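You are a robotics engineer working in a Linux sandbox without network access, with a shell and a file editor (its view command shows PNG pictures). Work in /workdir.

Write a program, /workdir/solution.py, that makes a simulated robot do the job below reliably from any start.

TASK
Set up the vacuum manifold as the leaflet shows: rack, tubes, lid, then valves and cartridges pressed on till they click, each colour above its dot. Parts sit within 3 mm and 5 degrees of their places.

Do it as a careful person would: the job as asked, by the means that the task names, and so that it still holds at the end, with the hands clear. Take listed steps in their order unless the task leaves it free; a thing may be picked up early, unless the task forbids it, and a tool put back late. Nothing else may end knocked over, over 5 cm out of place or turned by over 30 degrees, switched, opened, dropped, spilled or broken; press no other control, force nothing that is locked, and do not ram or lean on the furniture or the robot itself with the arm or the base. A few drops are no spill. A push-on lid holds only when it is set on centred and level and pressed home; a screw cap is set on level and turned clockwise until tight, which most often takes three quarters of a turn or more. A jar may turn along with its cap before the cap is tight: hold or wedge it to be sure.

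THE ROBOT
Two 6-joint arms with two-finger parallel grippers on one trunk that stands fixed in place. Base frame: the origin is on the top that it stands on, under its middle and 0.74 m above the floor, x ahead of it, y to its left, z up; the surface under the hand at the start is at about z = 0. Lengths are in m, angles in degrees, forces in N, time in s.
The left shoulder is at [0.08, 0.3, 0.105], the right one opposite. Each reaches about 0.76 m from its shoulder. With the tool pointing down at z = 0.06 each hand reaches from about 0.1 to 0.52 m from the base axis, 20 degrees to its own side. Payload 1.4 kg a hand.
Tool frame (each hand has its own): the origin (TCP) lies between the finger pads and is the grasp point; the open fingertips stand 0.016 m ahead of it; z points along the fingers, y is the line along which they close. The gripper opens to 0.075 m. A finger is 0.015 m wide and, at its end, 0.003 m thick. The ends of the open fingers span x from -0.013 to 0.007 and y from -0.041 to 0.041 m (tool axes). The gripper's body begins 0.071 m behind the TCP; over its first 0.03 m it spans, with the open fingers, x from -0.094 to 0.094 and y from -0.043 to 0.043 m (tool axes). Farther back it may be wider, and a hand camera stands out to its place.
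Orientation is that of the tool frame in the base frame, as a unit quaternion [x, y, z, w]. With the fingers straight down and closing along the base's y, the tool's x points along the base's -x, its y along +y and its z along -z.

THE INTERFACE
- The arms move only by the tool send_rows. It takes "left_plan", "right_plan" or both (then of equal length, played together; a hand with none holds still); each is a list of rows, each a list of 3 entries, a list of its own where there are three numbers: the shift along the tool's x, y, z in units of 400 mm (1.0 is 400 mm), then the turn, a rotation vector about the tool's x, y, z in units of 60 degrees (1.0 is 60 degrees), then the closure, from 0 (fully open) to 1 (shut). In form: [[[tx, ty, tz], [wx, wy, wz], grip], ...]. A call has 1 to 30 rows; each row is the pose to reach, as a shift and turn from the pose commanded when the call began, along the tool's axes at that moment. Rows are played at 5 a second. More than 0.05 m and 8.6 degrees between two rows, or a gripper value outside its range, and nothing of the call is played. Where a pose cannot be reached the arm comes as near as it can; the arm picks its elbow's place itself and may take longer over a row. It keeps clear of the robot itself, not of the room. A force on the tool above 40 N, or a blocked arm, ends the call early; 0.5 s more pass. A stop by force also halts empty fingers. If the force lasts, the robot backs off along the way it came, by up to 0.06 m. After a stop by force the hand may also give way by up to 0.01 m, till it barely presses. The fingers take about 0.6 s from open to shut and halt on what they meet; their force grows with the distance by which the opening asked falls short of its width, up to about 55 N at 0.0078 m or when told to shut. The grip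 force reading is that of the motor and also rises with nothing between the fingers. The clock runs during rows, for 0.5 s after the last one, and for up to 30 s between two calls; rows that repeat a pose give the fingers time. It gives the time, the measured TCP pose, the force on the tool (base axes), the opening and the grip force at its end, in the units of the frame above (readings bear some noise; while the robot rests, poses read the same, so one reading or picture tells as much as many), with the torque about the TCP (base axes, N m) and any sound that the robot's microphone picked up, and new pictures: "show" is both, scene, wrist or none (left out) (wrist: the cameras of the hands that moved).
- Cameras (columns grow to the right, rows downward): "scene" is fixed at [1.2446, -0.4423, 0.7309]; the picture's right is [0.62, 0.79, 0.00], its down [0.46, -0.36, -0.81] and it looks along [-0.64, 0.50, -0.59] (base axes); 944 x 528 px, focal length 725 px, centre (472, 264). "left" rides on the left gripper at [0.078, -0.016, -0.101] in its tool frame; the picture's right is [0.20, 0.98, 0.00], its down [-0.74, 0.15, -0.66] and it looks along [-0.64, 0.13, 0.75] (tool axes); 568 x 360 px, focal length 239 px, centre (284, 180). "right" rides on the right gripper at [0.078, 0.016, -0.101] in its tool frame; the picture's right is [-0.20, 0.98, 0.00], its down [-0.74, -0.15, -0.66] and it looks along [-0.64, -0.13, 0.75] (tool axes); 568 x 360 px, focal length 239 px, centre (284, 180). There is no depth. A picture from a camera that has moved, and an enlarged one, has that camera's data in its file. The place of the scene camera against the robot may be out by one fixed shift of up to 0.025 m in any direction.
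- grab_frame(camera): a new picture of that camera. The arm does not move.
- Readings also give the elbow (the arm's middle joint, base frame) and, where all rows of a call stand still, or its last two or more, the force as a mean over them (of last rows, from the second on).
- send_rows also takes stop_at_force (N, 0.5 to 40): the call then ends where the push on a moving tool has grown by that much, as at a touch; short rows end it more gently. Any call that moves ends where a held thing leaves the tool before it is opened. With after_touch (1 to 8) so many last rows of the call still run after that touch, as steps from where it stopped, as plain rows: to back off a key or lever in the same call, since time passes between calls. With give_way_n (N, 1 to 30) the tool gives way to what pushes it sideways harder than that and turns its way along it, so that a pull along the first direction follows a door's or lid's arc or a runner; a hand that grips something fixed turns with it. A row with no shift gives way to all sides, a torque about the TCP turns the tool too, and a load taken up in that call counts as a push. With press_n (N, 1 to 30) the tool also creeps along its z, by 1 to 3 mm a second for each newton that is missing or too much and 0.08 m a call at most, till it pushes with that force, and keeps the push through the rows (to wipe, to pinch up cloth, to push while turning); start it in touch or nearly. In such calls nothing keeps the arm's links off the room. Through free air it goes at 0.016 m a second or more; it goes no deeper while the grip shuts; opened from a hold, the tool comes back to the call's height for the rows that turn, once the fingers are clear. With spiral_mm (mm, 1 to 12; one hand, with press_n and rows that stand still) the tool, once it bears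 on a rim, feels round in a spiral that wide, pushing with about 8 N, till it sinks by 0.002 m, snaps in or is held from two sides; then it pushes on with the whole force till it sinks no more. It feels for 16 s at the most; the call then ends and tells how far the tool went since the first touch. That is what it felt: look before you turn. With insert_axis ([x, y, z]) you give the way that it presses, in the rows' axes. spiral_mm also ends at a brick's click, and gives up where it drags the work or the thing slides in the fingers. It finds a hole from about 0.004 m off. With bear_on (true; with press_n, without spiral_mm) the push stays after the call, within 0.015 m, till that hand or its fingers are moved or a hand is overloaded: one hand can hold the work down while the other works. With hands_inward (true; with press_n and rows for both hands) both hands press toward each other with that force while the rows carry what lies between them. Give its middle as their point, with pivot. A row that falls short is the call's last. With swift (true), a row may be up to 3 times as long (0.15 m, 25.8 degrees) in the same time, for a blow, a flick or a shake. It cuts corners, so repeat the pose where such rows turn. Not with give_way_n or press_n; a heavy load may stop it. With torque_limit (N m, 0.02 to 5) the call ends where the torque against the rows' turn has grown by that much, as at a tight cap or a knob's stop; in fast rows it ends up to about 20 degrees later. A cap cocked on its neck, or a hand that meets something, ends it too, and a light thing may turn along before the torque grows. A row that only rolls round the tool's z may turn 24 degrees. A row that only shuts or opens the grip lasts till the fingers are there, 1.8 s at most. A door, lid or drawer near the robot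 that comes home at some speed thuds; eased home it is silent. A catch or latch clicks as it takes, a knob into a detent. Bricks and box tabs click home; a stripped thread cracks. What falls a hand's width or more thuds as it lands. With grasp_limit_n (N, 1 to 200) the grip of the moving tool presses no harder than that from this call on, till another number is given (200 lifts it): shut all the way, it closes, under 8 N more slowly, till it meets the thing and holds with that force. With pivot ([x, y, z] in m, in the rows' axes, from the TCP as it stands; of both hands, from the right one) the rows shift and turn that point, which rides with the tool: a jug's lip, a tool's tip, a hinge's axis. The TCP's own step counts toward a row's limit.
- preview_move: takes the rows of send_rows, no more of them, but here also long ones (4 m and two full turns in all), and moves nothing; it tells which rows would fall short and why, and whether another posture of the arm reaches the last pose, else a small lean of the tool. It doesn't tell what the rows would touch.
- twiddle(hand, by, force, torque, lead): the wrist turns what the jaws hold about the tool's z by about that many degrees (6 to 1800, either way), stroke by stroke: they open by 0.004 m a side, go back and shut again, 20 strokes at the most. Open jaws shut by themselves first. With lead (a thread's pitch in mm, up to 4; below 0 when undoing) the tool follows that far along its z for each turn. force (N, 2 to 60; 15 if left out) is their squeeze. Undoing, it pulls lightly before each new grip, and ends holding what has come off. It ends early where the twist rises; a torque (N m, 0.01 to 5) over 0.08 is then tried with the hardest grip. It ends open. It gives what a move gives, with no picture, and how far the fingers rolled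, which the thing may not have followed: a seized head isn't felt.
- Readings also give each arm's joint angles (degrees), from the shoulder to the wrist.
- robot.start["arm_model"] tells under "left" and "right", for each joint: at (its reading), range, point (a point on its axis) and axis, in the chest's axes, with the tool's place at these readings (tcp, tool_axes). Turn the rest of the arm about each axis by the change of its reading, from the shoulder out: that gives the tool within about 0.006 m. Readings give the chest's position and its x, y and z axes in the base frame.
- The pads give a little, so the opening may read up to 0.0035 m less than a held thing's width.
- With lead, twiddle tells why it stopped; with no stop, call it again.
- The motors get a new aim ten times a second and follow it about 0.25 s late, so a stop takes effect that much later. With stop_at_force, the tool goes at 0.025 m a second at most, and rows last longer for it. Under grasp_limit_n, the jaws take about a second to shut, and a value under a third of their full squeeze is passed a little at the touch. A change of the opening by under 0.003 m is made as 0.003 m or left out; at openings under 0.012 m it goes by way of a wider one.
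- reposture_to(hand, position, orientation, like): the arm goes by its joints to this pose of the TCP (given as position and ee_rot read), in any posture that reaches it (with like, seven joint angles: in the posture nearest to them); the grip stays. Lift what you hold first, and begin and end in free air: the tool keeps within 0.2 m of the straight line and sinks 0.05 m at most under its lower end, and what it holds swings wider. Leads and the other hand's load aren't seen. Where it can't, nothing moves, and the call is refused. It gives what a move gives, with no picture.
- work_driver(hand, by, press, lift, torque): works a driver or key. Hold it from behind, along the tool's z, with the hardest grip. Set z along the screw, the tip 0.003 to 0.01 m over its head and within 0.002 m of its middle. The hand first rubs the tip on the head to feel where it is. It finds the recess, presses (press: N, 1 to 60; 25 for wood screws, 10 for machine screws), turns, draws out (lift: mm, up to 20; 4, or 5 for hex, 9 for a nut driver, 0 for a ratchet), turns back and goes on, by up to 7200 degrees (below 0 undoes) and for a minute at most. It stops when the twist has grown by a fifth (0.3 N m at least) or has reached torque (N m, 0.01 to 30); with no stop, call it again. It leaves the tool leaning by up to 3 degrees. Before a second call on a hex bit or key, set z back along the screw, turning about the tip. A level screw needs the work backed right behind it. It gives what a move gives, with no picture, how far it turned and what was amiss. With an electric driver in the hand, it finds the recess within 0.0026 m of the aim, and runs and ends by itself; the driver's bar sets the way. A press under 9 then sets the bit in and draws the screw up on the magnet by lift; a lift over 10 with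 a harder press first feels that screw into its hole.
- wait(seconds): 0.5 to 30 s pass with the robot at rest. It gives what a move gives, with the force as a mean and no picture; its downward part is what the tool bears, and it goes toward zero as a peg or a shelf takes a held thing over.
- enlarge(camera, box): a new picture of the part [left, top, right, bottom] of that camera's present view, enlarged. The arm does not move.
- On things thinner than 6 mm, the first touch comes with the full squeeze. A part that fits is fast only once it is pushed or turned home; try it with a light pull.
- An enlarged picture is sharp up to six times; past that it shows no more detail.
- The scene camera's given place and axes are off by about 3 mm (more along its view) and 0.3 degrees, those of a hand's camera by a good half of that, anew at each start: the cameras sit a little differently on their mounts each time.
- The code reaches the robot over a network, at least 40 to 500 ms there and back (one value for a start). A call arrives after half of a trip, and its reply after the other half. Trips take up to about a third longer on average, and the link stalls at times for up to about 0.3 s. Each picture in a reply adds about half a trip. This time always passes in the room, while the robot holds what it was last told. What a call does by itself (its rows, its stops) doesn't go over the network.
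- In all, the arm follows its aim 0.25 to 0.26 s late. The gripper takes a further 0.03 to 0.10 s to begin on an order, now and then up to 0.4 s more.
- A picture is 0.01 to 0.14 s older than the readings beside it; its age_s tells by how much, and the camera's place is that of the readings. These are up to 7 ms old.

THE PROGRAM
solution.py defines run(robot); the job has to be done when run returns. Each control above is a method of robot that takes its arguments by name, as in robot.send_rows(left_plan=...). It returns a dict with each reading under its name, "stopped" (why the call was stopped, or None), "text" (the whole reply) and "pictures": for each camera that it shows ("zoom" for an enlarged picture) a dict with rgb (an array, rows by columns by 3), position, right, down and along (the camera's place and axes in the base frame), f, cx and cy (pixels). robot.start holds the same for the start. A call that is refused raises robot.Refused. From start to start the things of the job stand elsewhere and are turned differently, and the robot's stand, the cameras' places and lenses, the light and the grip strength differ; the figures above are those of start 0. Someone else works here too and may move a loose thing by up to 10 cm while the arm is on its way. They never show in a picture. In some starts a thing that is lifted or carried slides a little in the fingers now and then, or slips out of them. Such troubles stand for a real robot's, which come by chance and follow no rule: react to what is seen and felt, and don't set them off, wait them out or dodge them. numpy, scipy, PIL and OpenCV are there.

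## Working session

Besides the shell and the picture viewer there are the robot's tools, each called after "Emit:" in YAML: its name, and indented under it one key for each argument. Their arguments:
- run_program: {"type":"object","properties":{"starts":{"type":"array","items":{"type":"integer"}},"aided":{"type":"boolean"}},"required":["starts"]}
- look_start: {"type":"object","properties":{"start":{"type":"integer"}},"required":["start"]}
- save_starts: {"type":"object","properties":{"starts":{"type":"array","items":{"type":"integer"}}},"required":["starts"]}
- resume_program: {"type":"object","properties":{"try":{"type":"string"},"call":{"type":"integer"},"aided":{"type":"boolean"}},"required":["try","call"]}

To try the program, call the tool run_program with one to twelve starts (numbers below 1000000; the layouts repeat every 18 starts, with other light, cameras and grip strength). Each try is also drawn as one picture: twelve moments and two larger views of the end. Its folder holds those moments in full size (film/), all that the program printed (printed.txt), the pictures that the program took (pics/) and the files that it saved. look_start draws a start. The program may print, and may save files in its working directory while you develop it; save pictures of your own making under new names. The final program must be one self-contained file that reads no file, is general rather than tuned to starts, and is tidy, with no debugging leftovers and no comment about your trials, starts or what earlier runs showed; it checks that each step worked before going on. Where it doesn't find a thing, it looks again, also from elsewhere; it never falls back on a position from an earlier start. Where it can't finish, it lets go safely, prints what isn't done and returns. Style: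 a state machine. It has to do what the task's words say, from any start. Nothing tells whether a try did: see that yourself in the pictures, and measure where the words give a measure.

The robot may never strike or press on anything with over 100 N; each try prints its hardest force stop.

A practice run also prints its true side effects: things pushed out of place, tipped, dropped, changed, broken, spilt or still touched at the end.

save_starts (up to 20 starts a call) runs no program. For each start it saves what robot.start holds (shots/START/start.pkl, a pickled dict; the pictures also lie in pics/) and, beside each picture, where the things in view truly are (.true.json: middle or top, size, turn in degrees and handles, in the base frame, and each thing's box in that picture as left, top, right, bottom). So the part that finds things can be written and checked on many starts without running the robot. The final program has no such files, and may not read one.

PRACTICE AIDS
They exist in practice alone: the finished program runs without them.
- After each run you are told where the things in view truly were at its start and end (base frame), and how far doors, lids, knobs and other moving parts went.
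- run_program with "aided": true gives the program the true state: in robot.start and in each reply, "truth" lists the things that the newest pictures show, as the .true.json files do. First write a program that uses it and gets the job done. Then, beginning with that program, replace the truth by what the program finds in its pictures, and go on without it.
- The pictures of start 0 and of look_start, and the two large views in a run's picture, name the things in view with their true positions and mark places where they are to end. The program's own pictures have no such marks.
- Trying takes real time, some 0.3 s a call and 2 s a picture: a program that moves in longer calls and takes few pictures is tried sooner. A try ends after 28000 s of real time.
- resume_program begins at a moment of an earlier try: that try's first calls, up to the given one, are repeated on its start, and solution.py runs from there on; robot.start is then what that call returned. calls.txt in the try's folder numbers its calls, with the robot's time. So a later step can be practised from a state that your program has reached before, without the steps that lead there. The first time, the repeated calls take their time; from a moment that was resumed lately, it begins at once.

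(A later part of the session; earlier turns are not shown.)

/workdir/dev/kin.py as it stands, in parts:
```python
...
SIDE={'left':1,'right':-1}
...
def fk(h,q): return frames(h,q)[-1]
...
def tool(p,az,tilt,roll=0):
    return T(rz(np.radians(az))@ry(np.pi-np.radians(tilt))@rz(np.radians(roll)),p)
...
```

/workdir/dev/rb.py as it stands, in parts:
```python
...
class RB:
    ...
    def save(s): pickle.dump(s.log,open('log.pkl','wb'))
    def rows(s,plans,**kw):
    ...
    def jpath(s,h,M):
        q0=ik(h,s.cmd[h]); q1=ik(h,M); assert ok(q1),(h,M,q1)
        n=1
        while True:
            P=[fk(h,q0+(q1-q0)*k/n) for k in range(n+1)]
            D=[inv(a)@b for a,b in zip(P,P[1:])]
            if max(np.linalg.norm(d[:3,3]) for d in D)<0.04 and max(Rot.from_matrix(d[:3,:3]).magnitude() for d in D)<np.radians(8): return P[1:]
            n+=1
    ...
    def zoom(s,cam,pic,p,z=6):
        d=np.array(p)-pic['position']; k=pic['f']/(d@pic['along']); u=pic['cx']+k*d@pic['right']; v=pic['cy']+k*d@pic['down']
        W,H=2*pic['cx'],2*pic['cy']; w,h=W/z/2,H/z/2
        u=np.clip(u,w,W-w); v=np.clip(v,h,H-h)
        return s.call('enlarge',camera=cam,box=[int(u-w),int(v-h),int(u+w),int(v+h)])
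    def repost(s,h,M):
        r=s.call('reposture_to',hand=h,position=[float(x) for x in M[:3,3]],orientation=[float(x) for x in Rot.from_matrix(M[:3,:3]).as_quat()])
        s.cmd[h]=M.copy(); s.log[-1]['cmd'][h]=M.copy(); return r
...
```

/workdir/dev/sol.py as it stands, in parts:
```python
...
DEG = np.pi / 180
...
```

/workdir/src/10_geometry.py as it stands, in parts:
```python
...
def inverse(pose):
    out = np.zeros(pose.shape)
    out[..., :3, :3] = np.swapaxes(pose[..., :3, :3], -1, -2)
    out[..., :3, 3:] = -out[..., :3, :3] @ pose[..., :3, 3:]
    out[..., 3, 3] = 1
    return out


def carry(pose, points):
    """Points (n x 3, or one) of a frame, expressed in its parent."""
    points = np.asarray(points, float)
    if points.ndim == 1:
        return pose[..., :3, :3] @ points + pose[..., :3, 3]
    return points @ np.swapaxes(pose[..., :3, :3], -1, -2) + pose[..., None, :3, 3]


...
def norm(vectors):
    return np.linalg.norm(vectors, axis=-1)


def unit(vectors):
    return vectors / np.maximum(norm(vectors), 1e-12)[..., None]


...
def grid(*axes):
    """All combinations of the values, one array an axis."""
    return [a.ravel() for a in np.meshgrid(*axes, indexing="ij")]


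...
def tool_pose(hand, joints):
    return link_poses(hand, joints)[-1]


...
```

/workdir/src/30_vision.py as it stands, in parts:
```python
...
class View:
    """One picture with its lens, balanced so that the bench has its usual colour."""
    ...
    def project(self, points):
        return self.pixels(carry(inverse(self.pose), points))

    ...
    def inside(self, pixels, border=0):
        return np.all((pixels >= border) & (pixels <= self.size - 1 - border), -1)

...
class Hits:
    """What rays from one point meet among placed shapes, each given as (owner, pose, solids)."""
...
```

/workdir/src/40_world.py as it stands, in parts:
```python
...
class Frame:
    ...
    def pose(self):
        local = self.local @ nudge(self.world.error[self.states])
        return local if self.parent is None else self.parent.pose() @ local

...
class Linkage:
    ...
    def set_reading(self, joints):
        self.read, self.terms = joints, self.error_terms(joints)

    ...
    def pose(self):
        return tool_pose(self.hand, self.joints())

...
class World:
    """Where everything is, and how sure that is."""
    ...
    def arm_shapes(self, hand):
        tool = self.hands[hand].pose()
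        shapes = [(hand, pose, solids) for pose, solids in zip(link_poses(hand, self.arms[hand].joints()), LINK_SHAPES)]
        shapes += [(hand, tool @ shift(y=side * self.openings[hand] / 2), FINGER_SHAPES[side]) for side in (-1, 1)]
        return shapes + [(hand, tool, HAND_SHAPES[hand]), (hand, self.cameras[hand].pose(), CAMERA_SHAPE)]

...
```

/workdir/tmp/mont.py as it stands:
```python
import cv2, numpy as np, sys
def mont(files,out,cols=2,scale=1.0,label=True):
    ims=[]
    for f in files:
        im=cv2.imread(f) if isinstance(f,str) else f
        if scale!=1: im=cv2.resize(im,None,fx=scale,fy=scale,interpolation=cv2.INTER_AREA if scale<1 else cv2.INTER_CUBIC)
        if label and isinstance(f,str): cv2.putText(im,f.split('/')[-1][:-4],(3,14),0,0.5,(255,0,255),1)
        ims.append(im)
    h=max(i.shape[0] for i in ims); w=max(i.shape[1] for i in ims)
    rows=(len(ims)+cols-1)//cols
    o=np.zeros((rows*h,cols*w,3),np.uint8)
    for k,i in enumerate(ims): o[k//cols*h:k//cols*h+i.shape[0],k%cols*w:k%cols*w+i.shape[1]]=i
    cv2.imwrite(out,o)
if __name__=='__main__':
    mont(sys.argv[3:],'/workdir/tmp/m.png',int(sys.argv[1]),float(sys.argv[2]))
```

View /workdir/tmp/m.png

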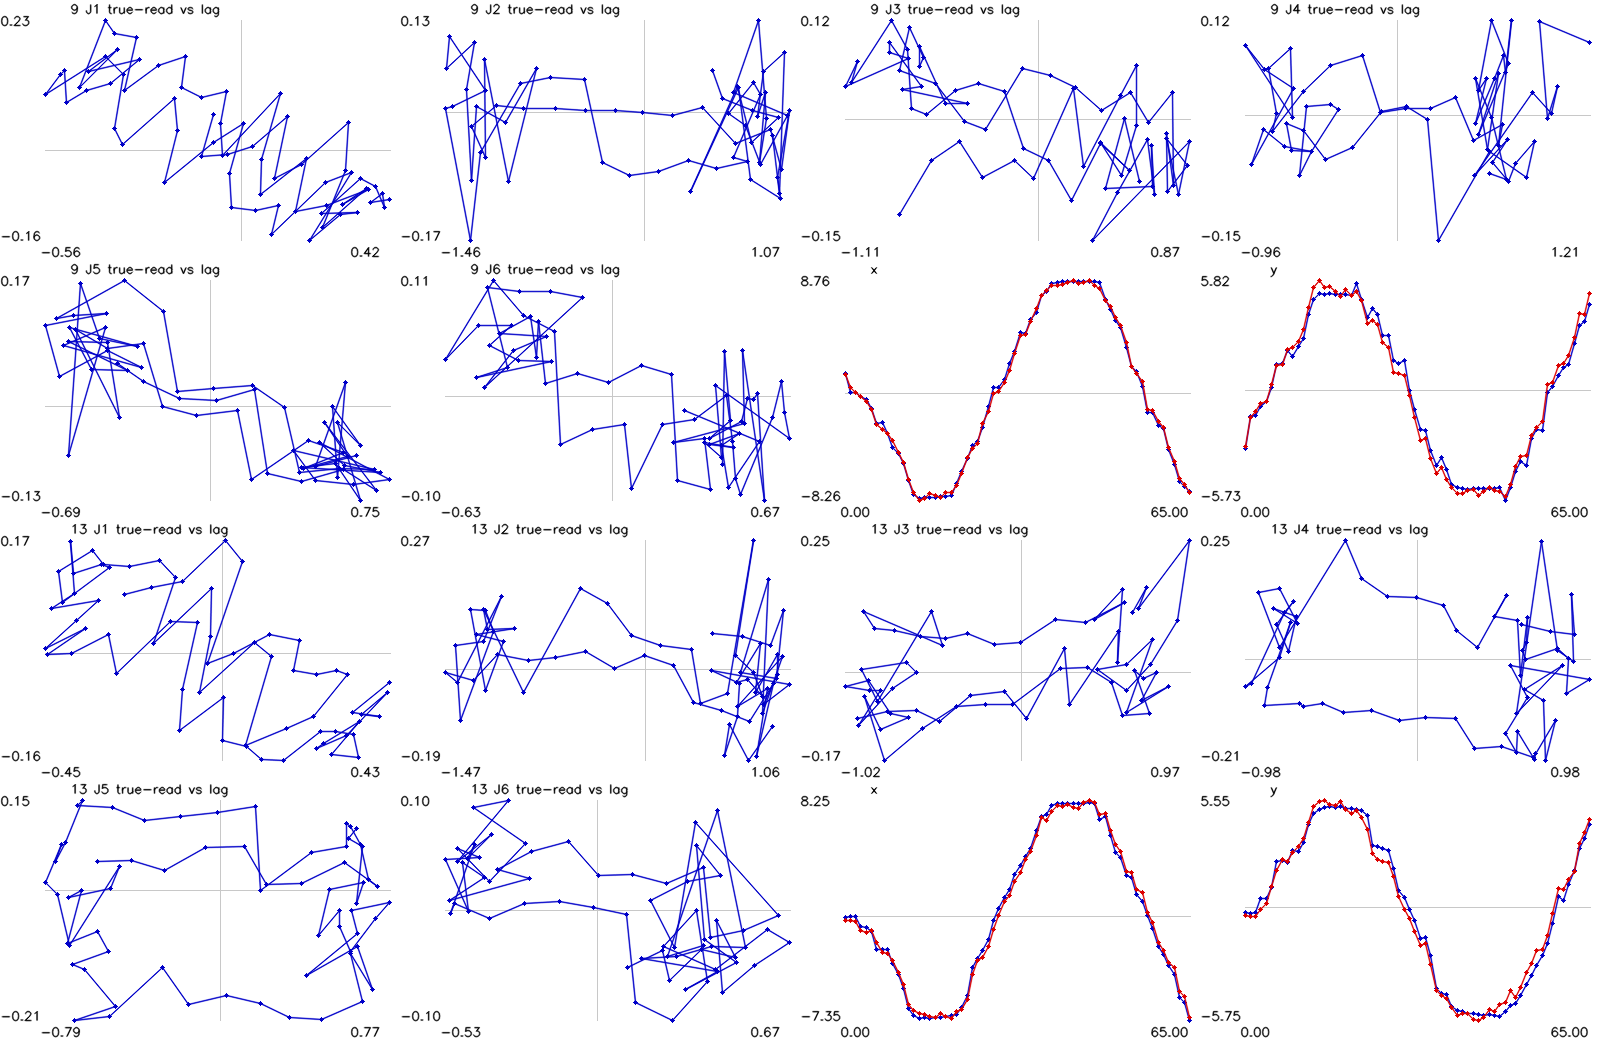

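View /workdir/tmp/m1.png

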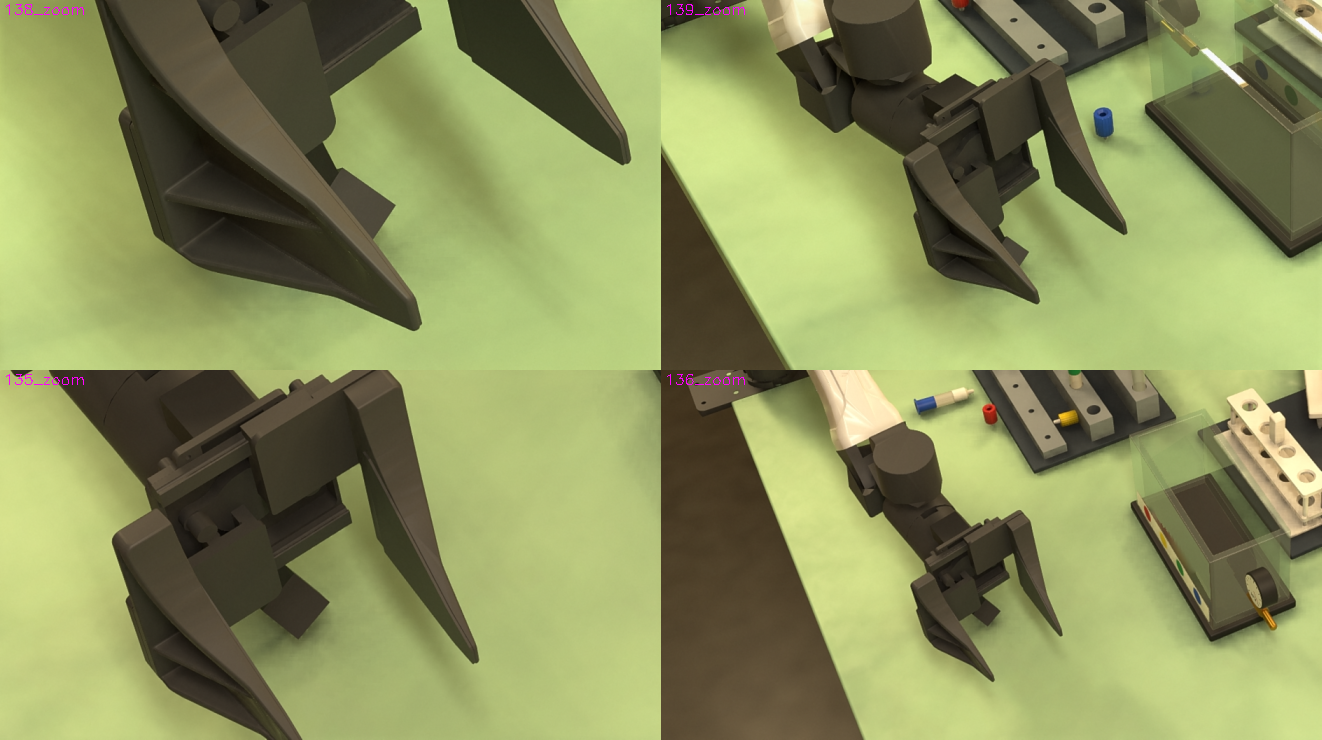

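```bash
cd /workdir && cat > tmp/surv.py <<'EOF'
import sys; sys.path.insert(0,'/workdir/dev')
from util import *
st=pickle.load(open('shots/0/start.pkl','rb')); w=World(st)
rng=np.random.default_rng(0)
h='left'; v=View(h,st['pictures'][h])
def cover(q,P):
    w.arms[h].set_reading(q); v.pose=w.cameras[h].pose(); e=v.pose[:3,3]
    ins=v.inside(v.project(P),10)&(carry(inverse(v.pose),P)[:,2]>0.05)
    if ins.mean()<0.6: return 0,0
    H=Hits(w.arm_shapes(h)[:-1],e,unit(P-e)); vis=ins&(H.depth>norm(P-e)-0.01)
    return vis.mean()**3*np.mean(vis*np.sqrt(e[2]/norm(P-e))/norm(P-e)**0.5),vis.mean()
for name,(xr,yr) in dict(near=((0.0,0.45),(-0.1,0.3)),nearR=((0.08,0.5),(-0.12,0.2)),far=((0.25,0.72),(-0.08,0.42)),farR=((0.25,0.75),(-0.2,0.15))).items():
    P=np.stack(grid(np.linspace(*xr,10),np.linspace(*yr,10),[0.01]),-1); R=[]
    for k in range(15000):
        q=rng.uniform([-60,-40,30,20,-60,-110],[30,50,120,80,60,110])*DEG
        T=tool_pose(h,q); C=T@w.cameras[h].local
        if min(T[2,3],C[2,3]-.02)<0.2 or T[0,3]>0.47 or T[1,3]<0.12 or T[0,3]<0.15 or C[1,3]>0.4 or C[0,3]<0.15: continue
        R.append((*cover(q,P),q,T,C))
    R.sort(key=lambda r:-r[0]); print(name)
    for s,c,q,T,C in R[:5]: print(round(s,2),c,(q/DEG).round(),T[:3,3],C[:3,3],C[:3,2])
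for i in range(18):
    p=json.load(open(f'shots/{i}/pics/000_scene.json')); print(i,np.array(p['position']),np.array(p['along']),round(p['f']))
EOF
python3 tmp/surv.py
```

```text
near
0.52 0.78 [ 12.  -1. 101.  71.  45. -94.] [0.38 0.21 0.23] [0.38 0.23 0.36] [ 0.01 -0.09 -1.  ]
0.52 0.78 [ 14.  -4. 102.  73.  45. -93.] [0.37 0.22 0.23] [0.36 0.24 0.36] [-0.   -0.08 -1.  ]
0.48 0.76 [  4. -38. 118.  69.  46. -80.] [0.23 0.16 0.28] [0.17 0.18 0.39] [ 0.5  -0.05 -0.86]
0.47 0.75 [  -1.  -16.  111.   65.   40. -100.] [0.32 0.16 0.24] [0.31 0.16 0.37] [ 0.11 -0.02 -0.99]
0.46 0.77 [   3.   11.   72.   78.   38. -108.] [0.44 0.18 0.29] [0.44 0.19 0.42] [ 0.01 -0.01 -1.  ]
nearR
0.87 0.88 [ -0. -20. 115.  62.  43. -98.] [0.31 0.15 0.25] [0.28 0.17 0.37] [ 0.2  -0.07 -0.98]
0.7 0.83 [ -0.  -4. 107.  64.  57. -66.] [0.33 0.14 0.24] [0.28 0.18 0.35] [ 0.36 -0.29 -0.89]
0.69 0.87 [-23. -32. 107.  76.   3.  50.] [0.25 0.25 0.22] [0.17 0.34 0.28] [ 0.55 -0.73 -0.39]
0.67 0.83 [ 11.  -7. 111.  52.  51. -98.] [0.39 0.21 0.24] [0.36 0.23 0.36] [ 0.22 -0.16 -0.96]
0.59 0.83 [-14. -34. 111.  74.  13.  98.] [0.28 0.25 0.22] [0.26 0.36 0.29] [ 0.11 -0.86 -0.49]
far
0.62 0.86 [ 16. -36.  93.  77.  46. -85.] [0.25 0.2  0.39] [0.16 0.19 0.48] [ 0.65  0.09 -0.75]
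0.61 0.84 [ -1. -11.  73.  79.  31. -88.] [0.34 0.17 0.38] [0.27 0.16 0.49] [ 0.53  0.15 -0.84]
0.58 0.83 [ 22. -29.  99.  74.  46. -98.] [0.3  0.23 0.35] [0.24 0.24 0.47] [ 0.4   0.04 -0.92]
0.55 0.83 [  29.  -21.   81.   75.   51. -102.] [0.32 0.27 0.43] [0.25 0.27 0.54] [ 0.52  0.05 -0.85]
0.54 0.8 [ 17.  -2.  89.  69.  51. -73.] [0.39 0.24 0.3 ] [0.33 0.25 0.42] [ 0.49 -0.04 -0.87]
farR
1.03 0.98 [  13.  -30.   87.   71.   41. -107.] [0.29 0.21 0.42] [0.21 0.21 0.53] [ 0.56  0.08 -0.83]
1.02 0.98 [  0. -23.  70.  74.  34. -98.] [0.28 0.17 0.47] [0.18 0.17 0.56] [ 0.73  0.09 -0.68]
0.91 0.93 [   6.  -19.  117.   57.   59. -110.] [0.33 0.16 0.27] [0.31 0.21 0.39] [ 0.1  -0.35 -0.93]
0.9 0.92 [  0.  -9. 113.  67.  59. -86.] [0.31 0.14 0.24] [0.3  0.18 0.36] [ 0.06 -0.31 -0.95]
0.9 0.93 [  -3.  -26.  105.   55.   37. -109.] [0.33 0.15 0.34] [0.26 0.16 0.45] [ 0.47 -0.03 -0.88]
0 [ 1.24 -0.44  0.73] [-0.64  0.5  -0.59] 725
1 [ 1.09 -0.5   0.76] [-0.51  0.59 -0.62] 723
2 [ 1.12 -0.47  0.79] [-0.53  0.52 -0.67] 691
3 [ 1.44 -0.36  1.09] [-0.61  0.35 -0.71] 725
4 [ 1.16 -0.49  0.85] [-0.51  0.56 -0.66] 725
5 [-0.04 -0.49  1.19] [ 0.43  0.39 -0.81] 725
6 [ 1.33 -0.23  0.76] [-0.7   0.27 -0.66] 587
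7 [ 0.96 -0.38  0.93] [-0.47  0.42 -0.78] 674
8 [ 1.25 -0.58  1.13] [-0.5   0.47 -0.72] 725
9 [ 1.02 -0.35  0.95] [-0.41  0.44 -0.8 ] 725
10 [ 1.34 -0.65  1.13] [-0.51  0.51 -0.69] 725
11 [ 1.05 -0.41  0.89] [-0.47  0.49 -0.74] 725
12 [ 1.26 -0.29  0.76] [-0.66  0.33 -0.67] 589
13 [-0.01 -0.41  0.8 ] [ 0.5   0.45 -0.74] 530
14 [ 1.17 -0.43  0.77] [-0.59  0.47 -0.65] 668
15 [ 1.19 -0.29  0.85] [-0.57  0.36 -0.74] 582
16 [ 1.27 -0.24  0.79] [-0.66  0.24 -0.71] 537
17 [-0.12 -0.26  0.75] [ 0.62  0.32 -0.72] 518
```

```bash
cd /workdir && cat > solution.py <<'EOF'
import sys; sys.path.insert(0,'/workdir/dev')
from rb import *
def Q(h,a): s=SIDE[h]; return np.radians(a)*[s,1,1,1,s,s]
def run(robot):
    b=RB(robot); sc=robot.start['pictures']['scene']
    try:
        for h in SIDE: b.repost(h,tool((0.36,0.3*SIDE[h],0.24),0,35))
        for k,a in enumerate(([0,-20,115,68,43,-98],[17,-2,89,69,51,-73])):
            P={h:b.jpath(h,fk(h,Q(h,a))) for h in SIDE}
            b.rows({h:p+p[-1:]*2 for h,p in P.items()},show='both')
            if k==0: b.zoom('scene',sc,(0.56,0.14,0.05),2)
            else: b.zoom('scene',sc,(0.28,0.03,0.02),2.5)
    finally: b.save()
EOF
```

```text
(no output)
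```

Emit:
run_program:
  starts: [18,20,22,23,25,26,27,28,29,30,32,35]
  aided: true

```text
start 18: the program ran to its end; ended at 10 s after 6 calls; force stops 0; side effects: none; picture: runs/006_start18/film.png
truly, at the start (base frame, m): manifold tank middle [0.572, 0.038, 0.062], turned 178.0 degrees; collection rack middle [0.55, 0.172, 0.057], turned 0.0 degrees; manifold lid middle [0.55, 0.295, 0.035], turned 0.0 degrees; red collection tube middle [0.315, 0.079, 0.058], turned 0.0 degrees; yellow collection tube middle [0.211, 0.079, 0.058], turned 0.0 degrees; green collection tube middle [0.367, 0.079, 0.058], turned 0.0 degrees; blue collection tube middle [0.263, 0.079, 0.058], turned 0.0 degrees; red flow valve middle [0.254, -0.07, 0.023], turned 129.0 degrees; red extraction cartridge middle [0.121, 0.032, 0.009], turned -137.0 degrees; yellow flow valve middle [0.419, -0.091, 0.015], turned -178.0 degrees; yellow extraction cartridge middle [0.263, 0.017, 0.045], turned 0.0 degrees; green flow valve middle [0.27, -0.014, 0.016], turned -1.0 degrees; green extraction cartridge middle [0.315, 0.017, 0.045], turned 0.0 degrees; blue flow valve middle [0.492, -0.055, 0.015], turned 156.0 degrees; blue extraction cartridge middle [0.259, 0.165, 0.009], turned -76.0 degrees; lid board middle [0.55, 0.24, 0.004], turned 0.0 degrees
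truly, at the end (base frame, m): manifold tank middle [0.572, 0.038, 0.062], turned 178.0 degrees; collection rack middle [0.55, 0.172, 0.057], turned 0.0 degrees; manifold lid middle [0.55, 0.295, 0.035], turned 0.0 degrees; red collection tube middle [0.315, 0.079, 0.058], turned 0.0 degrees; yellow collection tube middle [0.211, 0.079, 0.058], turned 0.0 degrees; green collection tube middle [0.367, 0.079, 0.058], turned 0.0 degrees; blue collection tube middle [0.263, 0.079, 0.058], turned 0.0 degrees; red flow valve middle [0.254, -0.07, 0.023], turned 129.0 degrees; red extraction cartridge middle [0.121, 0.032, 0.009], turned -137.0 degrees; yellow flow valve middle [0.419, -0.091, 0.015], turned -178.0 degrees; yellow extraction cartridge middle [0.263, 0.017, 0.045], turned 0.0 degrees; green flow valve middle [0.27, -0.014, 0.016], turned -1.0 degrees; green extraction cartridge middle [0.315, 0.017, 0.045], turned 0.0 degrees; blue flow valve middle [0.492, -0.055, 0.015], turned 156.0 degrees; blue extraction cartridge middle [0.259, 0.165, 0.009], turned -76.0 degrees; lid board middle [0.55, 0.24, 0.004], turned 0.0 degrees

start 20: the program ran to its end; ended at 9 s after 6 calls; force stops 0; side effects: none; picture: runs/006_start20/film.png
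truly, at the start (base frame, m): manifold tank middle [0.662, -0.051, 0.062], turned 3.0 degrees; collection rack middle [0.6, 0.143, 0.057], turned 109.0 degrees; manifold lid middle [0.525, 0.338, 0.031], turned 172.0 degrees; red collection tube middle [0.316, 0.082, 0.058], turned 0.0 degrees; yellow collection tube middle [0.212, 0.082, 0.058], turned 0.0 degrees; green collection tube middle [0.368, 0.082, 0.058], turned 0.0 degrees; blue collection tube middle [0.264, 0.082, 0.058], turned 0.0 degrees; red flow valve middle [0.28, -0.01, 0.016], turned 4.0 degrees; red extraction cartridge middle [0.123, 0.056, 0.009], turned 36.0 degrees; yellow flow valve middle [0.346, -0.101, 0.008], turned 4.0 degrees; yellow extraction cartridge middle [0.264, 0.02, 0.045], turned 0.0 degrees; green flow valve middle [0.237, -0.089, 0.015], turned 2.0 degrees; green extraction cartridge middle [0.316, 0.02, 0.045], turned 0.0 degrees; blue flow valve middle [0.334, 0.262, 0.015], turned 144.0 degrees; blue extraction cartridge middle [0.152, 0.102, 0.009], turned 6.0 degrees; lid board middle [0.554, 0.222, 0.004], turned -3.0 degrees
truly, at the end (base frame, m): manifold tank middle [0.662, -0.051, 0.062], turned 3.0 degrees; collection rack middle [0.6, 0.143, 0.057], turned 109.0 degrees; manifold lid middle [0.525, 0.338, 0.031], turned 172.0 degrees; red collection tube middle [0.316, 0.082, 0.058], turned 0.0 degrees; yellow collection tube middle [0.212, 0.082, 0.058], turned 0.0 degrees; green collection tube middle [0.368, 0.082, 0.058], turned 0.0 degrees; blue collection tube middle [0.264, 0.082, 0.058], turned 0.0 degrees; red flow valve middle [0.28, -0.01, 0.016], turned 4.0 degrees; red extraction cartridge middle [0.123, 0.056, 0.009], turned 36.0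 degrees; yellow flow valve middle [0.346, -0.101, 0.008], turned 4.0 degrees; yellow extraction cartridge middle [0.264, 0.02, 0.045], turned 0.0 degrees; green flow valve middle [0.237, -0.089, 0.015], turned 2.0 degrees; green extraction cartridge middle [0.316, 0.02, 0.045], turned 0.0 degrees; blue flow valve middle [0.334, 0.262, 0.015], turned 144.0 degrees; blue extraction cartridge middle [0.152, 0.102, 0.009], turned 6.0 degrees; lid board middle [0.554, 0.222, 0.004], turned -3.0 degrees

start 22: the program ran to its end; ended at 9 s after 6 calls; force stops 0; side effects: none; picture: runs/006_start22/film.png
truly, at the start (base frame, m): manifold tank middle [0.605, 0.026, 0.062], turned 11.0 degrees; collection rack middle [0.55, 0.172, 0.057], turned 0.0 degrees; manifold lid middle [0.22, 0.289, 0.027], turned -67.0 degrees; red collection tube middle [0.316, 0.082, 0.058], turned 0.0 degrees; yellow collection tube middle [0.212, 0.082, 0.058], turned 0.0 degrees; green collection tube middle [0.368, 0.082, 0.058], turned 0.0 degrees; blue collection tube middle [0.264, 0.082, 0.058], turned 0.0 degrees; red flow valve middle [0.27, -0.067, 0.023], turned 104.0 degrees; red extraction cartridge middle [0.455, 0.085, 0.009], turned -13.0 degrees; yellow flow valve middle [0.351, -0.009, 0.023], turned -126.0 degrees; yellow extraction cartridge middle [0.235, -0.011, 0.021], turned 91.0 degrees; green flow valve middle [0.306, -0.085, 0.015], turned -51.0 degrees; green extraction cartridge middle [0.249, 0.051, 0.017], turned 86.0 degrees; blue flow valve middle [0.159, 0.043, 0.015], turned 37.0 degrees; blue extraction cartridge middle [0.375, -0.128, 0.009], turned -33.0 degrees; lid board middle [0.55, 0.24, 0.004], turned 0.0 degrees
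truly, at the end (base frame, m): manifold tank middle [0.605, 0.026, 0.062], turned 11.0 degrees; collection rack middle [0.55, 0.172, 0.057], turned 0.0 degrees; manifold lid middle [0.22, 0.289, 0.027], turned -67.0 degrees; red collection tube middle [0.316, 0.082, 0.058], turned 0.0 degrees; yellow collection tube middle [0.212, 0.082, 0.058], turned 0.0 degrees; green collection tube middle [0.368, 0.082, 0.058], turned 0.0 degrees; blue collection tube middle [0.264, 0.082, 0.058], turned 0.0 degrees; red flow valve middle [0.27, -0.067, 0.023], turned 104.0 degrees; red extraction cartridge middle [0.455, 0.085, 0.009], turned -13.0 degrees; yellow flow valve middle [0.351, -0.009, 0.023], turned -126.0 degrees; yellow extraction cartridge middle [0.235, -0.011, 0.021], turned 91.0 degrees; green flow valve middle [0.306, -0.085, 0.015], turned -51.0 degrees; green extraction cartridge middle [0.249, 0.051, 0.017], turned 86.0 degrees; blue flow valve middle [0.159, 0.043, 0.015], turned 37.0 degrees; blue extraction cartridge middle [0.375, -0.128, 0.009], turned -33.0 degrees; lid board middle [0.55, 0.24, 0.004], turned 0.0 degrees

start 23: the program ran to its end; ended at 9 s after 6 calls; force stops 0; side effects: none; picture: runs/006_start23/film.png
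truly, at the start (base frame, m): manifold tank middle [0.62, -0.028, 0.062], turned 35.0 degrees; collection rack middle [0.55, 0.172, 0.057], turned 0.0 degrees; manifold lid middle [0.535, 0.338, 0.035], turned 16.0 degrees; red collection tube middle [0.305, 0.093, 0.058], turned 0.0 degrees; yellow collection tube middle [0.201, 0.093, 0.058], turned 0.0 degrees; green collection tube middle [0.357, 0.093, 0.058], turned 0.0 degrees; blue collection tube middle [0.253, 0.093, 0.058], turned 0.0 degrees; red flow valve middle [0.264, -0.111, 0.008], turned -21.0 degrees; red extraction cartridge middle [0.141, -0.037, 0.009], turned -140.0 degrees; yellow flow valve middle [0.421, -0.054, 0.015], turned 67.0 degrees; yellow extraction cartridge middle [0.253, 0.031, 0.045], turned 0.0 degrees; green flow valve middle [0.207, -0.113, 0.015], turned 161.0 degrees; green extraction cartridge middle [0.305, 0.031, 0.045], turned 0.0 degrees; blue extraction cartridge middle [0.405, 0.176, 0.009], turned 150.0 degrees; lid board middle [0.55, 0.24, 0.004], turned 0.0 degrees; cartridge board middle [0.279, 0.031, 0.023], turned 0.0 degrees
truly, at the end (base frame, m): manifold tank middle [0.62, -0.028, 0.062], turned 35.0 degrees; collection rack middle [0.55, 0.172, 0.057], turned 0.0 degrees; manifold lid middle [0.535, 0.338, 0.035], turned 16.0 degrees; red collection tube middle [0.305, 0.093, 0.058], turned 0.0 degrees; yellow collection tube middle [0.201, 0.093, 0.058], turned 0.0 degrees; green collection tube middle [0.357, 0.093, 0.058], turned 0.0 degrees; blue collection tube middle [0.253, 0.093, 0.058], turned 0.0 degrees; red flow valve middle [0.264, -0.111, 0.008], turned -21.0 degrees; red extraction cartridge middle [0.141, -0.037, 0.009], turned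 -140.0 degrees; yellow flow valve middle [0.421, -0.054, 0.015], turned 67.0 degrees; yellow extraction cartridge middle [0.253, 0.031, 0.045], turned 0.0 degrees; green flow valve middle [0.207, -0.113, 0.015], turned 161.0 degrees; green extraction cartridge middle [0.305, 0.031, 0.045], turned 0.0 degrees; blue flow valve middle [0.163, 0.121, 0.015], turned 25.0 degrees; blue extraction cartridge middle [0.405, 0.176, 0.009], turned 150.0 degrees; lid board middle [0.55, 0.24, 0.004], turned 0.0 degrees

start 25: the program ran to its end; ended at 12 s after 6 calls; force stops 0; side effects: none; picture: runs/006_start25/film.png
truly, at the start (base frame, m): manifold tank middle [0.47, 0.0, 0.062], turned 0.0 degrees; collection rack middle [0.459, 0.147, 0.057], turned 29.0 degrees; manifold lid middle [0.47, 0.322, 0.035], turned 164.0 degrees; red collection tube middle [0.216, 0.082, 0.058], turned 0.0 degrees; yellow collection tube middle [0.112, 0.082, 0.058], turned 0.0 degrees; green collection tube middle [0.268, 0.082, 0.058], turned 0.0 degrees; blue collection tube middle [0.164, 0.082, 0.058], turned 0.0 degrees; red flow valve middle [0.19, -0.096, 0.015], turned 67.0 degrees; red extraction cartridge middle [0.285, 0.173, 0.009], turned -101.0 degrees; yellow flow valve middle [0.261, -0.105, 0.015], turned 137.0 degrees; yellow extraction cartridge middle [0.126, 0.044, 0.017], turned -91.0 degrees; green flow valve middle [0.167, -0.008, 0.023], turned -168.0 degrees; green extraction cartridge middle [0.216, 0.02, 0.045], turned 0.0 degrees; blue flow valve middle [0.32, 0.106, 0.015], turned -96.0 degrees; blue extraction cartridge middle [0.021, 0.115, 0.009], turned 65.0 degrees; lid board middle [0.45, 0.24, 0.004], turned 0.0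 degrees
truly, at the end (base frame, m): manifold tank middle [0.47, 0.0, 0.062], turned 0.0 degrees; collection rack middle [0.459, 0.147, 0.057], turned 29.0 degrees; manifold lid middle [0.47, 0.322, 0.035], turned 164.0 degrees; red collection tube middle [0.216, 0.082, 0.058], turned 0.0 degrees; yellow collection tube middle [0.112, 0.082, 0.058], turned 0.0 degrees; green collection tube middle [0.268, 0.082, 0.058], turned 0.0 degrees; blue collection tube middle [0.164, 0.082, 0.058], turned 0.0 degrees; red flow valve middle [0.19, -0.096, 0.015], turned 67.0 degrees; red extraction cartridge middle [0.285, 0.173, 0.009], turned -101.0 degrees; yellow flow valve middle [0.261, -0.105, 0.015], turned 137.0 degrees; yellow extraction cartridge middle [0.126, 0.044, 0.017], turned -91.0 degrees; green flow valve middle [0.167, -0.008, 0.023], turned -168.0 degrees; green extraction cartridge middle [0.216, 0.02, 0.045], turned 0.0 degrees; blue flow valve middle [0.32, 0.106, 0.015], turned -96.0 degrees; blue extraction cartridge middle [0.021, 0.115, 0.009], turned 65.0 degrees; lid board middle [0.45, 0.24, 0.004], turned 0.0 degrees

start 26: the program ran to its end; ended at 9 s after 6 calls; force stops 0; side effects: none; picture: runs/006_start26/film.png
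truly, at the start (base frame, m): manifold tank middle [0.613, -0.028, 0.062], turned 110.0 degrees; collection rack middle [0.55, 0.172, 0.057], turned 0.0 degrees; manifold lid middle [0.531, 0.315, 0.035], turned 167.0 degrees; red collection tube middle [0.316, 0.082, 0.058], turned 0.0 degrees; yellow collection tube middle [0.212, 0.082, 0.058], turned 0.0 degrees; green collection tube middle [0.368, 0.082, 0.058], turned 0.0 degrees; blue collection tube middle [0.264, 0.082, 0.058], turned 0.0 degrees; red flow valve middle [0.264, -0.042, 0.027], turned 0.0 degrees; red extraction cartridge middle [0.197, 0.154, 0.009], turned -154.0 degrees; yellow flow valve middle [0.385, -0.097, 0.015], turned 118.0 degrees; yellow extraction cartridge middle [0.264, 0.02, 0.045], turned 0.0 degrees; green flow valve middle [0.308, -0.066, 0.023], turned 43.0 degrees; green extraction cartridge middle [0.316, 0.02, 0.045], turned 0.0 degrees; blue flow valve middle [0.395, 0.226, 0.015], turned 25.0 degrees; blue extraction cartridge middle [0.346, 0.271, 0.009], turned -139.0 degrees; lid board middle [0.55, 0.24, 0.004], turned 0.0 degrees
truly, at the end (base frame, m): manifold tank middle [0.613, -0.028, 0.062], turned 110.0 degrees; collection rack middle [0.55, 0.172, 0.057], turned 0.0 degrees; manifold lid middle [0.531, 0.315, 0.035], turned 167.0 degrees; red collection tube middle [0.316, 0.082, 0.058], turned 0.0 degrees; yellow collection tube middle [0.212, 0.082, 0.058], turned 0.0 degrees; green collection tube middle [0.368, 0.082, 0.058], turned 0.0 degrees; blue collection tube middle [0.264, 0.082, 0.058], turned 0.0 degrees; red flow valve middle [0.264, -0.042, 0.027], turned 0.0 degrees; red extraction cartridge middle [0.197, 0.154, 0.009], turned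 -154.0 degrees; yellow flow valve middle [0.385, -0.097, 0.015], turned 118.0 degrees; yellow extraction cartridge middle [0.264, 0.02, 0.045], turned 0.0 degrees; green flow valve middle [0.308, -0.066, 0.023], turned 43.0 degrees; green extraction cartridge middle [0.316, 0.02, 0.045], turned 0.0 degrees; blue flow valve middle [0.395, 0.226, 0.015], turned 25.0 degrees; blue extraction cartridge middle [0.346, 0.271, 0.009], turned -139.0 degrees; lid board middle [0.55, 0.24, 0.004], turned 0.0 degrees

start 27: the program ran to its end; ended at 10 s after 6 calls; force stops 0; side effects: none; picture: runs/006_start27/film.png
truly, at the start (base frame, m): manifold tank middle [0.628, 0.017, 0.062], turned 2.0 degrees; collection rack middle [0.55, 0.172, 0.057], turned 0.0 degrees; manifold lid middle [0.427, 0.331, 0.031], turned 159.0 degrees; red collection tube middle [0.316, 0.082, 0.058], turned 0.0 degrees; yellow collection tube middle [0.212, 0.082, 0.058], turned 0.0 degrees; green collection tube middle [0.368, 0.082, 0.058], turned 0.0 degrees; blue collection tube middle [0.264, 0.082, 0.058], turned 0.0 degrees; red flow valve middle [0.272, -0.1, 0.008], turned 89.0 degrees; red extraction cartridge middle [0.291, 0.205, 0.009], turned 178.0 degrees; yellow flow valve middle [0.41, -0.066, 0.015], turned 137.0 degrees; yellow extraction cartridge middle [0.264, 0.02, 0.045], turned 0.0 degrees; green flow valve middle [0.291, -0.085, 0.009], turned 41.0 degrees; green extraction cartridge middle [0.298, -0.012, 0.022], turned -63.0 degrees; blue flow valve middle [0.412, 0.149, 0.015], turned 90.0 degrees; blue extraction cartridge middle [0.213, 0.201, 0.009], turned -132.0 degrees; lid board middle [0.55, 0.24, 0.004], turned 0.0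 degrees
truly, at the end (base frame, m): manifold tank middle [0.628, 0.017, 0.062], turned 2.0 degrees; collection rack middle [0.55, 0.172, 0.057], turned 0.0 degrees; manifold lid middle [0.427, 0.331, 0.031], turned 159.0 degrees; red collection tube middle [0.316, 0.082, 0.058], turned 0.0 degrees; yellow collection tube middle [0.212, 0.082, 0.058], turned 0.0 degrees; green collection tube middle [0.368, 0.082, 0.058], turned 0.0 degrees; blue collection tube middle [0.264, 0.082, 0.058], turned 0.0 degrees; red flow valve middle [0.272, -0.1, 0.008], turned 89.0 degrees; red extraction cartridge middle [0.291, 0.205, 0.009], turned 178.0 degrees; yellow flow valve middle [0.41, -0.066, 0.015], turned 137.0 degrees; yellow extraction cartridge middle [0.264, 0.02, 0.045], turned 0.0 degrees; green flow valve middle [0.291, -0.085, 0.009], turned 41.0 degrees; green extraction cartridge middle [0.298, -0.012, 0.022], turned -63.0 degrees; blue flow valve middle [0.412, 0.149, 0.015], turned 90.0 degrees; blue extraction cartridge middle [0.213, 0.201, 0.009], turned -132.0 degrees; lid board middle [0.55, 0.24, 0.004], turned 0.0 degrees

start 28: the program ran to its end; ended at 9 s after 6 calls; force stops 0; side effects: none; picture: runs/006_start28/film.png
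truly, at the start (base frame, m): manifold tank middle [0.57, 0.0, 0.062], turned 0.0 degrees; collection rack middle [0.579, 0.174, 0.057], turned 124.0 degrees; manifold lid middle [0.209, 0.289, 0.027], turned 74.0 degrees; red collection tube middle [0.316, 0.082, 0.058], turned 0.0 degrees; yellow collection tube middle [0.212, 0.082, 0.058], turned 0.0 degrees; green collection tube middle [0.368, 0.082, 0.058], turned 0.0 degrees; blue collection tube middle [0.264, 0.082, 0.058], turned 0.0 degrees; red flow valve middle [0.244, -0.068, 0.023], turned 68.0 degrees; red extraction cartridge middle [0.173, -0.13, 0.009], turned -45.0 degrees; yellow flow valve middle [0.408, -0.045, 0.009], turned 99.0 degrees; yellow extraction cartridge middle [0.264, 0.02, 0.045], turned 0.0 degrees; green flow valve middle [0.22, -0.1, 0.015], turned -169.0 degrees; green extraction cartridge middle [0.316, 0.02, 0.045], turned 0.0 degrees; blue flow valve middle [0.469, -0.099, 0.015], turned 45.0 degrees; blue extraction cartridge middle [0.431, 0.071, 0.009], turned 177.0 degrees; lid board middle [0.54, 0.243, 0.004], turned -1.0 degrees
truly, at the end (base frame, m): manifold tank middle [0.57, 0.0, 0.062], turned 0.0 degrees; collection rack middle [0.579, 0.174, 0.057], turned 124.0 degrees; manifold lid middle [0.209, 0.289, 0.027], turned 74.0 degrees; red collection tube middle [0.316, 0.082, 0.058], turned 0.0 degrees; yellow collection tube middle [0.212, 0.082, 0.058], turned 0.0 degrees; green collection tube middle [0.368, 0.082, 0.058], turned 0.0 degrees; blue collection tube middle [0.264, 0.082, 0.058], turned 0.0 degrees; red flow valve middle [0.244, -0.068, 0.023], turned 68.0 degrees; red extraction cartridge middle [0.173, -0.13, 0.009], turned -45.0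 degrees; yellow flow valve middle [0.408, -0.045, 0.009], turned 99.0 degrees; yellow extraction cartridge middle [0.264, 0.02, 0.045], turned 0.0 degrees; green flow valve middle [0.22, -0.1, 0.015], turned -169.0 degrees; green extraction cartridge middle [0.316, 0.02, 0.045], turned 0.0 degrees; blue flow valve middle [0.469, -0.099, 0.015], turned 45.0 degrees; blue extraction cartridge middle [0.431, 0.071, 0.009], turned 177.0 degrees; lid board middle [0.54, 0.243, 0.004], turned -1.0 degrees

start 29: the program ran to its end; ended at 9 s after 6 calls; force stops 0; side effects: none; picture: runs/006_start29/film.png
truly, at the start (base frame, m): manifold tank middle [0.605, -0.032, 0.062], turned -100.0 degrees; collection rack middle [0.55, 0.172, 0.057], turned 0.0 degrees; manifold lid middle [0.474, 0.358, 0.031], turned 175.0 degrees; red collection tube middle [0.316, 0.082, 0.058], turned 0.0 degrees; yellow collection tube middle [0.212, 0.082, 0.058], turned 0.0 degrees; green collection tube middle [0.368, 0.082, 0.058], turned 0.0 degrees; blue collection tube middle [0.264, 0.082, 0.058], turned 0.0 degrees; red flow valve middle [0.243, -0.01, 0.016], turned 180.0 degrees; red extraction cartridge middle [0.47, 0.07, 0.009], turned -168.0 degrees; yellow flow valve middle [0.435, -0.092, 0.015], turned 172.0 degrees; yellow extraction cartridge middle [0.264, 0.02, 0.045], turned 0.0 degrees; green flow valve middle [0.286, -0.097, 0.015], turned -82.0 degrees; green extraction cartridge middle [0.316, 0.02, 0.045], turned 0.0 degrees; blue flow valve middle [0.483, -0.119, 0.015], turned -35.0 degrees; blue extraction cartridge middle [0.203, 0.184, 0.009], turned 35.0 degrees; lid board middle [0.55, 0.24, 0.004], turned 0.0 degrees
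truly, at the end (base frame, m): manifold tank middle [0.605, -0.032, 0.062], turned -100.0 degrees; collection rack middle [0.55, 0.172, 0.057], turned 0.0 degrees; manifold lid middle [0.474, 0.358, 0.031], turned 175.0 degrees; red collection tube middle [0.316, 0.082, 0.058], turned 0.0 degrees; yellow collection tube middle [0.212, 0.082, 0.058], turned 0.0 degrees; green collection tube middle [0.368, 0.082, 0.058], turned 0.0 degrees; blue collection tube middle [0.264, 0.082, 0.058], turned 0.0 degrees; red flow valve middle [0.243, -0.01, 0.016], turned 180.0 degrees; red extraction cartridge middle [0.47, 0.07, 0.009], turned -168.0 degrees; yellow flow valve middle [0.435, -0.092, 0.015], turned 172.0 degrees; yellow extraction cartridge middle [0.264, 0.02, 0.045], turned 0.0 degrees; green flow valve middle [0.286, -0.097, 0.015], turned -82.0 degrees; green extraction cartridge middle [0.316, 0.02, 0.045], turned 0.0 degrees; blue flow valve middle [0.483, -0.119, 0.015], turned -35.0 degrees; blue extraction cartridge middle [0.203, 0.184, 0.009], turned 35.0 degrees; lid board middle [0.55, 0.24, 0.004], turned 0.0 degrees

start 30: the program ran to its end; ended at 10 s after 6 calls; force stops 0; side effects: none; picture: runs/006_start30/film.png
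truly, at the start (base frame, m): manifold tank middle [0.59, -0.049, 0.062], turned 175.0 degrees; collection rack middle [0.55, 0.172, 0.057], turned 0.0 degrees; manifold lid middle [0.55, 0.295, 0.035], turned 0.0 degrees; red collection tube middle [0.316, 0.082, 0.058], turned 0.0 degrees; yellow collection tube middle [0.212, 0.082, 0.058], turned 0.0 degrees; green collection tube middle [0.368, 0.082, 0.058], turned 0.0 degrees; blue collection tube middle [0.264, 0.082, 0.058], turned 0.0 degrees; red flow valve middle [0.216, -0.105, 0.015], turned -24.0 degrees; red extraction cartridge middle [0.609, 0.074, 0.009], turned 20.0 degrees; yellow flow valve middle [0.369, -0.007, 0.023], turned -45.0 degrees; yellow extraction cartridge middle [0.264, 0.02, 0.045], turned 0.0 degrees; green flow valve middle [0.265, -0.116, 0.008], turned 1.0 degrees; green extraction cartridge middle [0.28, 0.044, 0.017], turned 91.0 degrees; blue flow valve middle [0.168, 0.076, 0.015], turned -131.0 degrees; blue extraction cartridge middle [0.389, 0.152, 0.009], turned -111.0 degrees; lid board middle [0.55, 0.24, 0.004], turned 0.0 degrees
truly, at the end (base frame, m): manifold tank middle [0.59, -0.049, 0.062], turned 175.0 degrees; collection rack middle [0.55, 0.172, 0.057], turned 0.0 degrees; manifold lid middle [0.55, 0.295, 0.035], turned 0.0 degrees; red collection tube middle [0.316, 0.082, 0.058], turned 0.0 degrees; yellow collection tube middle [0.212, 0.082, 0.058], turned 0.0 degrees; green collection tube middle [0.368, 0.082, 0.058], turned 0.0 degrees; blue collection tube middle [0.264, 0.082, 0.058], turned 0.0 degrees; red flow valve middle [0.216, -0.105, 0.015], turned -24.0 degrees; red extraction cartridge middle [0.609, 0.074, 0.009], turned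 20.0 degrees; yellow flow valve middle [0.369, -0.007, 0.023], turned -45.0 degrees; yellow extraction cartridge middle [0.264, 0.02, 0.045], turned 0.0 degrees; green flow valve middle [0.265, -0.116, 0.008], turned 1.0 degrees; green extraction cartridge middle [0.28, 0.044, 0.017], turned 91.0 degrees; blue flow valve middle [0.168, 0.076, 0.015], turned -131.0 degrees; blue extraction cartridge middle [0.389, 0.152, 0.009], turned -111.0 degrees; lid board middle [0.55, 0.24, 0.004], turned 0.0 degrees

start 32: the program ran to its end; ended at 10 s after 6 calls; force stops 0; side effects: none; picture: runs/006_start32/film.png
truly, at the start (base frame, m): manifold tank middle [0.632, -0.03, 0.062], turned -8.0 degrees; collection rack middle [0.55, 0.172, 0.057], turned 0.0 degrees; manifold lid middle [0.55, 0.295, 0.035], turned 0.0 degrees; red collection tube middle [0.304, 0.088, 0.058], turned 4.0 degrees; yellow collection tube middle [0.2, 0.081, 0.058], turned 4.0 degrees; green collection tube middle [0.356, 0.091, 0.058], turned 4.0 degrees; blue collection tube middle [0.252, 0.085, 0.058], turned 4.0 degrees; red flow valve middle [0.193, -0.089, 0.008], turned 51.0 degrees; red extraction cartridge middle [0.406, 0.033, 0.009], turned 4.0 degrees; yellow flow valve middle [0.365, -0.076, 0.015], turned 175.0 degrees; yellow extraction cartridge middle [0.235, -0.036, 0.028], turned 168.0 degrees; green flow valve middle [0.224, -0.114, 0.015], turned -51.0 degrees; green extraction cartridge middle [0.308, 0.026, 0.045], turned 4.0 degrees; blue flow valve middle [0.277, 0.21, 0.015], turned 84.0 degrees; blue extraction cartridge middle [0.118, 0.004, 0.009], turned 4.0 degrees; lid board middle [0.55, 0.24, 0.004], turned 0.0 degrees
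truly, at the end (base frame, m): manifold tank middle [0.632, -0.03, 0.062], turned -8.0 degrees; collection rack middle [0.55, 0.172, 0.057], turned 0.0 degrees; manifold lid middle [0.55, 0.295, 0.035], turned 0.0 degrees; red collection tube middle [0.304, 0.088, 0.058], turned 4.0 degrees; yellow collection tube middle [0.2, 0.081, 0.058], turned 4.0 degrees; green collection tube middle [0.356, 0.091, 0.058], turned 4.0 degrees; blue collection tube middle [0.252, 0.085, 0.058], turned 4.0 degrees; red flow valve middle [0.193, -0.089, 0.008], turned 51.0 degrees; red extraction cartridge middle [0.406, 0.033, 0.009], turned 4.0 degrees; yellow flow valve middle [0.365, -0.076, 0.015], turned 175.0 degrees; yellow extraction cartridge middle [0.235, -0.036, 0.028], turned 168.0 degrees; green flow valve middle [0.224, -0.114, 0.015], turned -51.0 degrees; green extraction cartridge middle [0.308, 0.026, 0.045], turned 4.0 degrees; blue flow valve middle [0.277, 0.21, 0.015], turned 84.0 degrees; blue extraction cartridge middle [0.118, 0.004, 0.009], turned 4.0 degrees; lid board middle [0.55, 0.24, 0.004], turned 0.0 degrees

start 35: the program ran to its end; ended at 9 s after 6 calls; force stops 0; side effects: none; picture: runs/006_start35/film.png
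truly, at the start (base frame, m): manifold tank middle [0.613, 0.044, 0.062], turned 4.0 degrees; collection rack middle [0.545, 0.172, 0.057], turned -1.0 degrees; manifold lid middle [0.446, 0.298, 0.031], turned 178.0 degrees; red collection tube middle [0.316, 0.082, 0.058], turned 0.0 degrees; yellow collection tube middle [0.212, 0.082, 0.058], turned 0.0 degrees; green collection tube middle [0.368, 0.082, 0.058], turned 0.0 degrees; blue collection tube middle [0.264, 0.082, 0.058], turned 0.0 degrees; red flow valve middle [0.276, -0.093, 0.015], turned -87.0 degrees; red extraction cartridge middle [0.207, -0.126, 0.009], turned 142.0 degrees; yellow flow valve middle [0.431, -0.025, 0.008], turned -91.0 degrees; yellow extraction cartridge middle [0.264, 0.02, 0.045], turned 0.0 degrees; green flow valve middle [0.212, -0.042, 0.027], turned 0.0 degrees; green extraction cartridge middle [0.316, 0.02, 0.045], turned 0.0 degrees; blue flow valve middle [0.292, 0.222, 0.015], turned -141.0 degrees; blue extraction cartridge middle [0.158, -0.117, 0.009], turned -24.0 degrees; lid board middle [0.546, 0.24, 0.004], turned -1.0 degrees
truly, at the end (base frame, m): manifold tank middle [0.613, 0.044, 0.062], turned 4.0 degrees; collection rack middle [0.545, 0.172, 0.057], turned -1.0 degrees; manifold lid middle [0.446, 0.298, 0.031], turned 178.0 degrees; red collection tube middle [0.316, 0.082, 0.058], turned 0.0 degrees; yellow collection tube middle [0.212, 0.082, 0.058], turned 0.0 degrees; green collection tube middle [0.368, 0.082, 0.058], turned 0.0 degrees; blue collection tube middle [0.264, 0.082, 0.058], turned 0.0 degrees; red flow valve middle [0.276, -0.093, 0.015], turned -87.0 degrees; red extraction cartridge middle [0.207, -0.126, 0.009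], turned 142.0 degrees; yellow flow valve middle [0.431, -0.025, 0.008], turned -91.0 degrees; yellow extraction cartridge middle [0.264, 0.02, 0.045], turned 0.0 degrees; green flow valve middle [0.212, -0.042, 0.027], turned 0.0 degrees; green extraction cartridge middle [0.316, 0.02, 0.045], turned 0.0 degrees; blue flow valve middle [0.292, 0.222, 0.015], turned -141.0 degrees; blue extraction cartridge middle [0.158, -0.117, 0.009], turned -24.0 degrees; lid board middle [0.546, 0.24, 0.004], turned -1.0 degrees
```

```bash
cd /workdir && ls -l --time-style=full-iso runs/006_*/log.pkl | awk '{print $7,$9}' && python3 tmp/mont.py 4 0.85 $(for n in 18 22 25 27 30; do ls runs/006_start$n/pics/*{left,right}.png | grep -v 000_; done)
```

```text
00:22:52.691812522 runs/006_start18/log.pkl
00:21:18.617118339 runs/006_start20/log.pkl
00:22:04.581178799 runs/006_start22/log.pkl
00:22:50.373254078 runs/006_start23/log.pkl
00:21:19.485330437 runs/006_start25/log.pkl
00:22:05.321336925 runs/006_start26/log.pkl
00:21:16.485250646 runs/006_start27/log.pkl
00:22:04.877252415 runs/006_start28/log.pkl
00:22:52.680433172 runs/006_start29/log.pkl
00:22:05.355483693 runs/006_start30/log.pkl
00:21:18.797238868 runs/006_start32/log.pkl
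00:22:48.941254026 runs/006_start35/log.pkl
```

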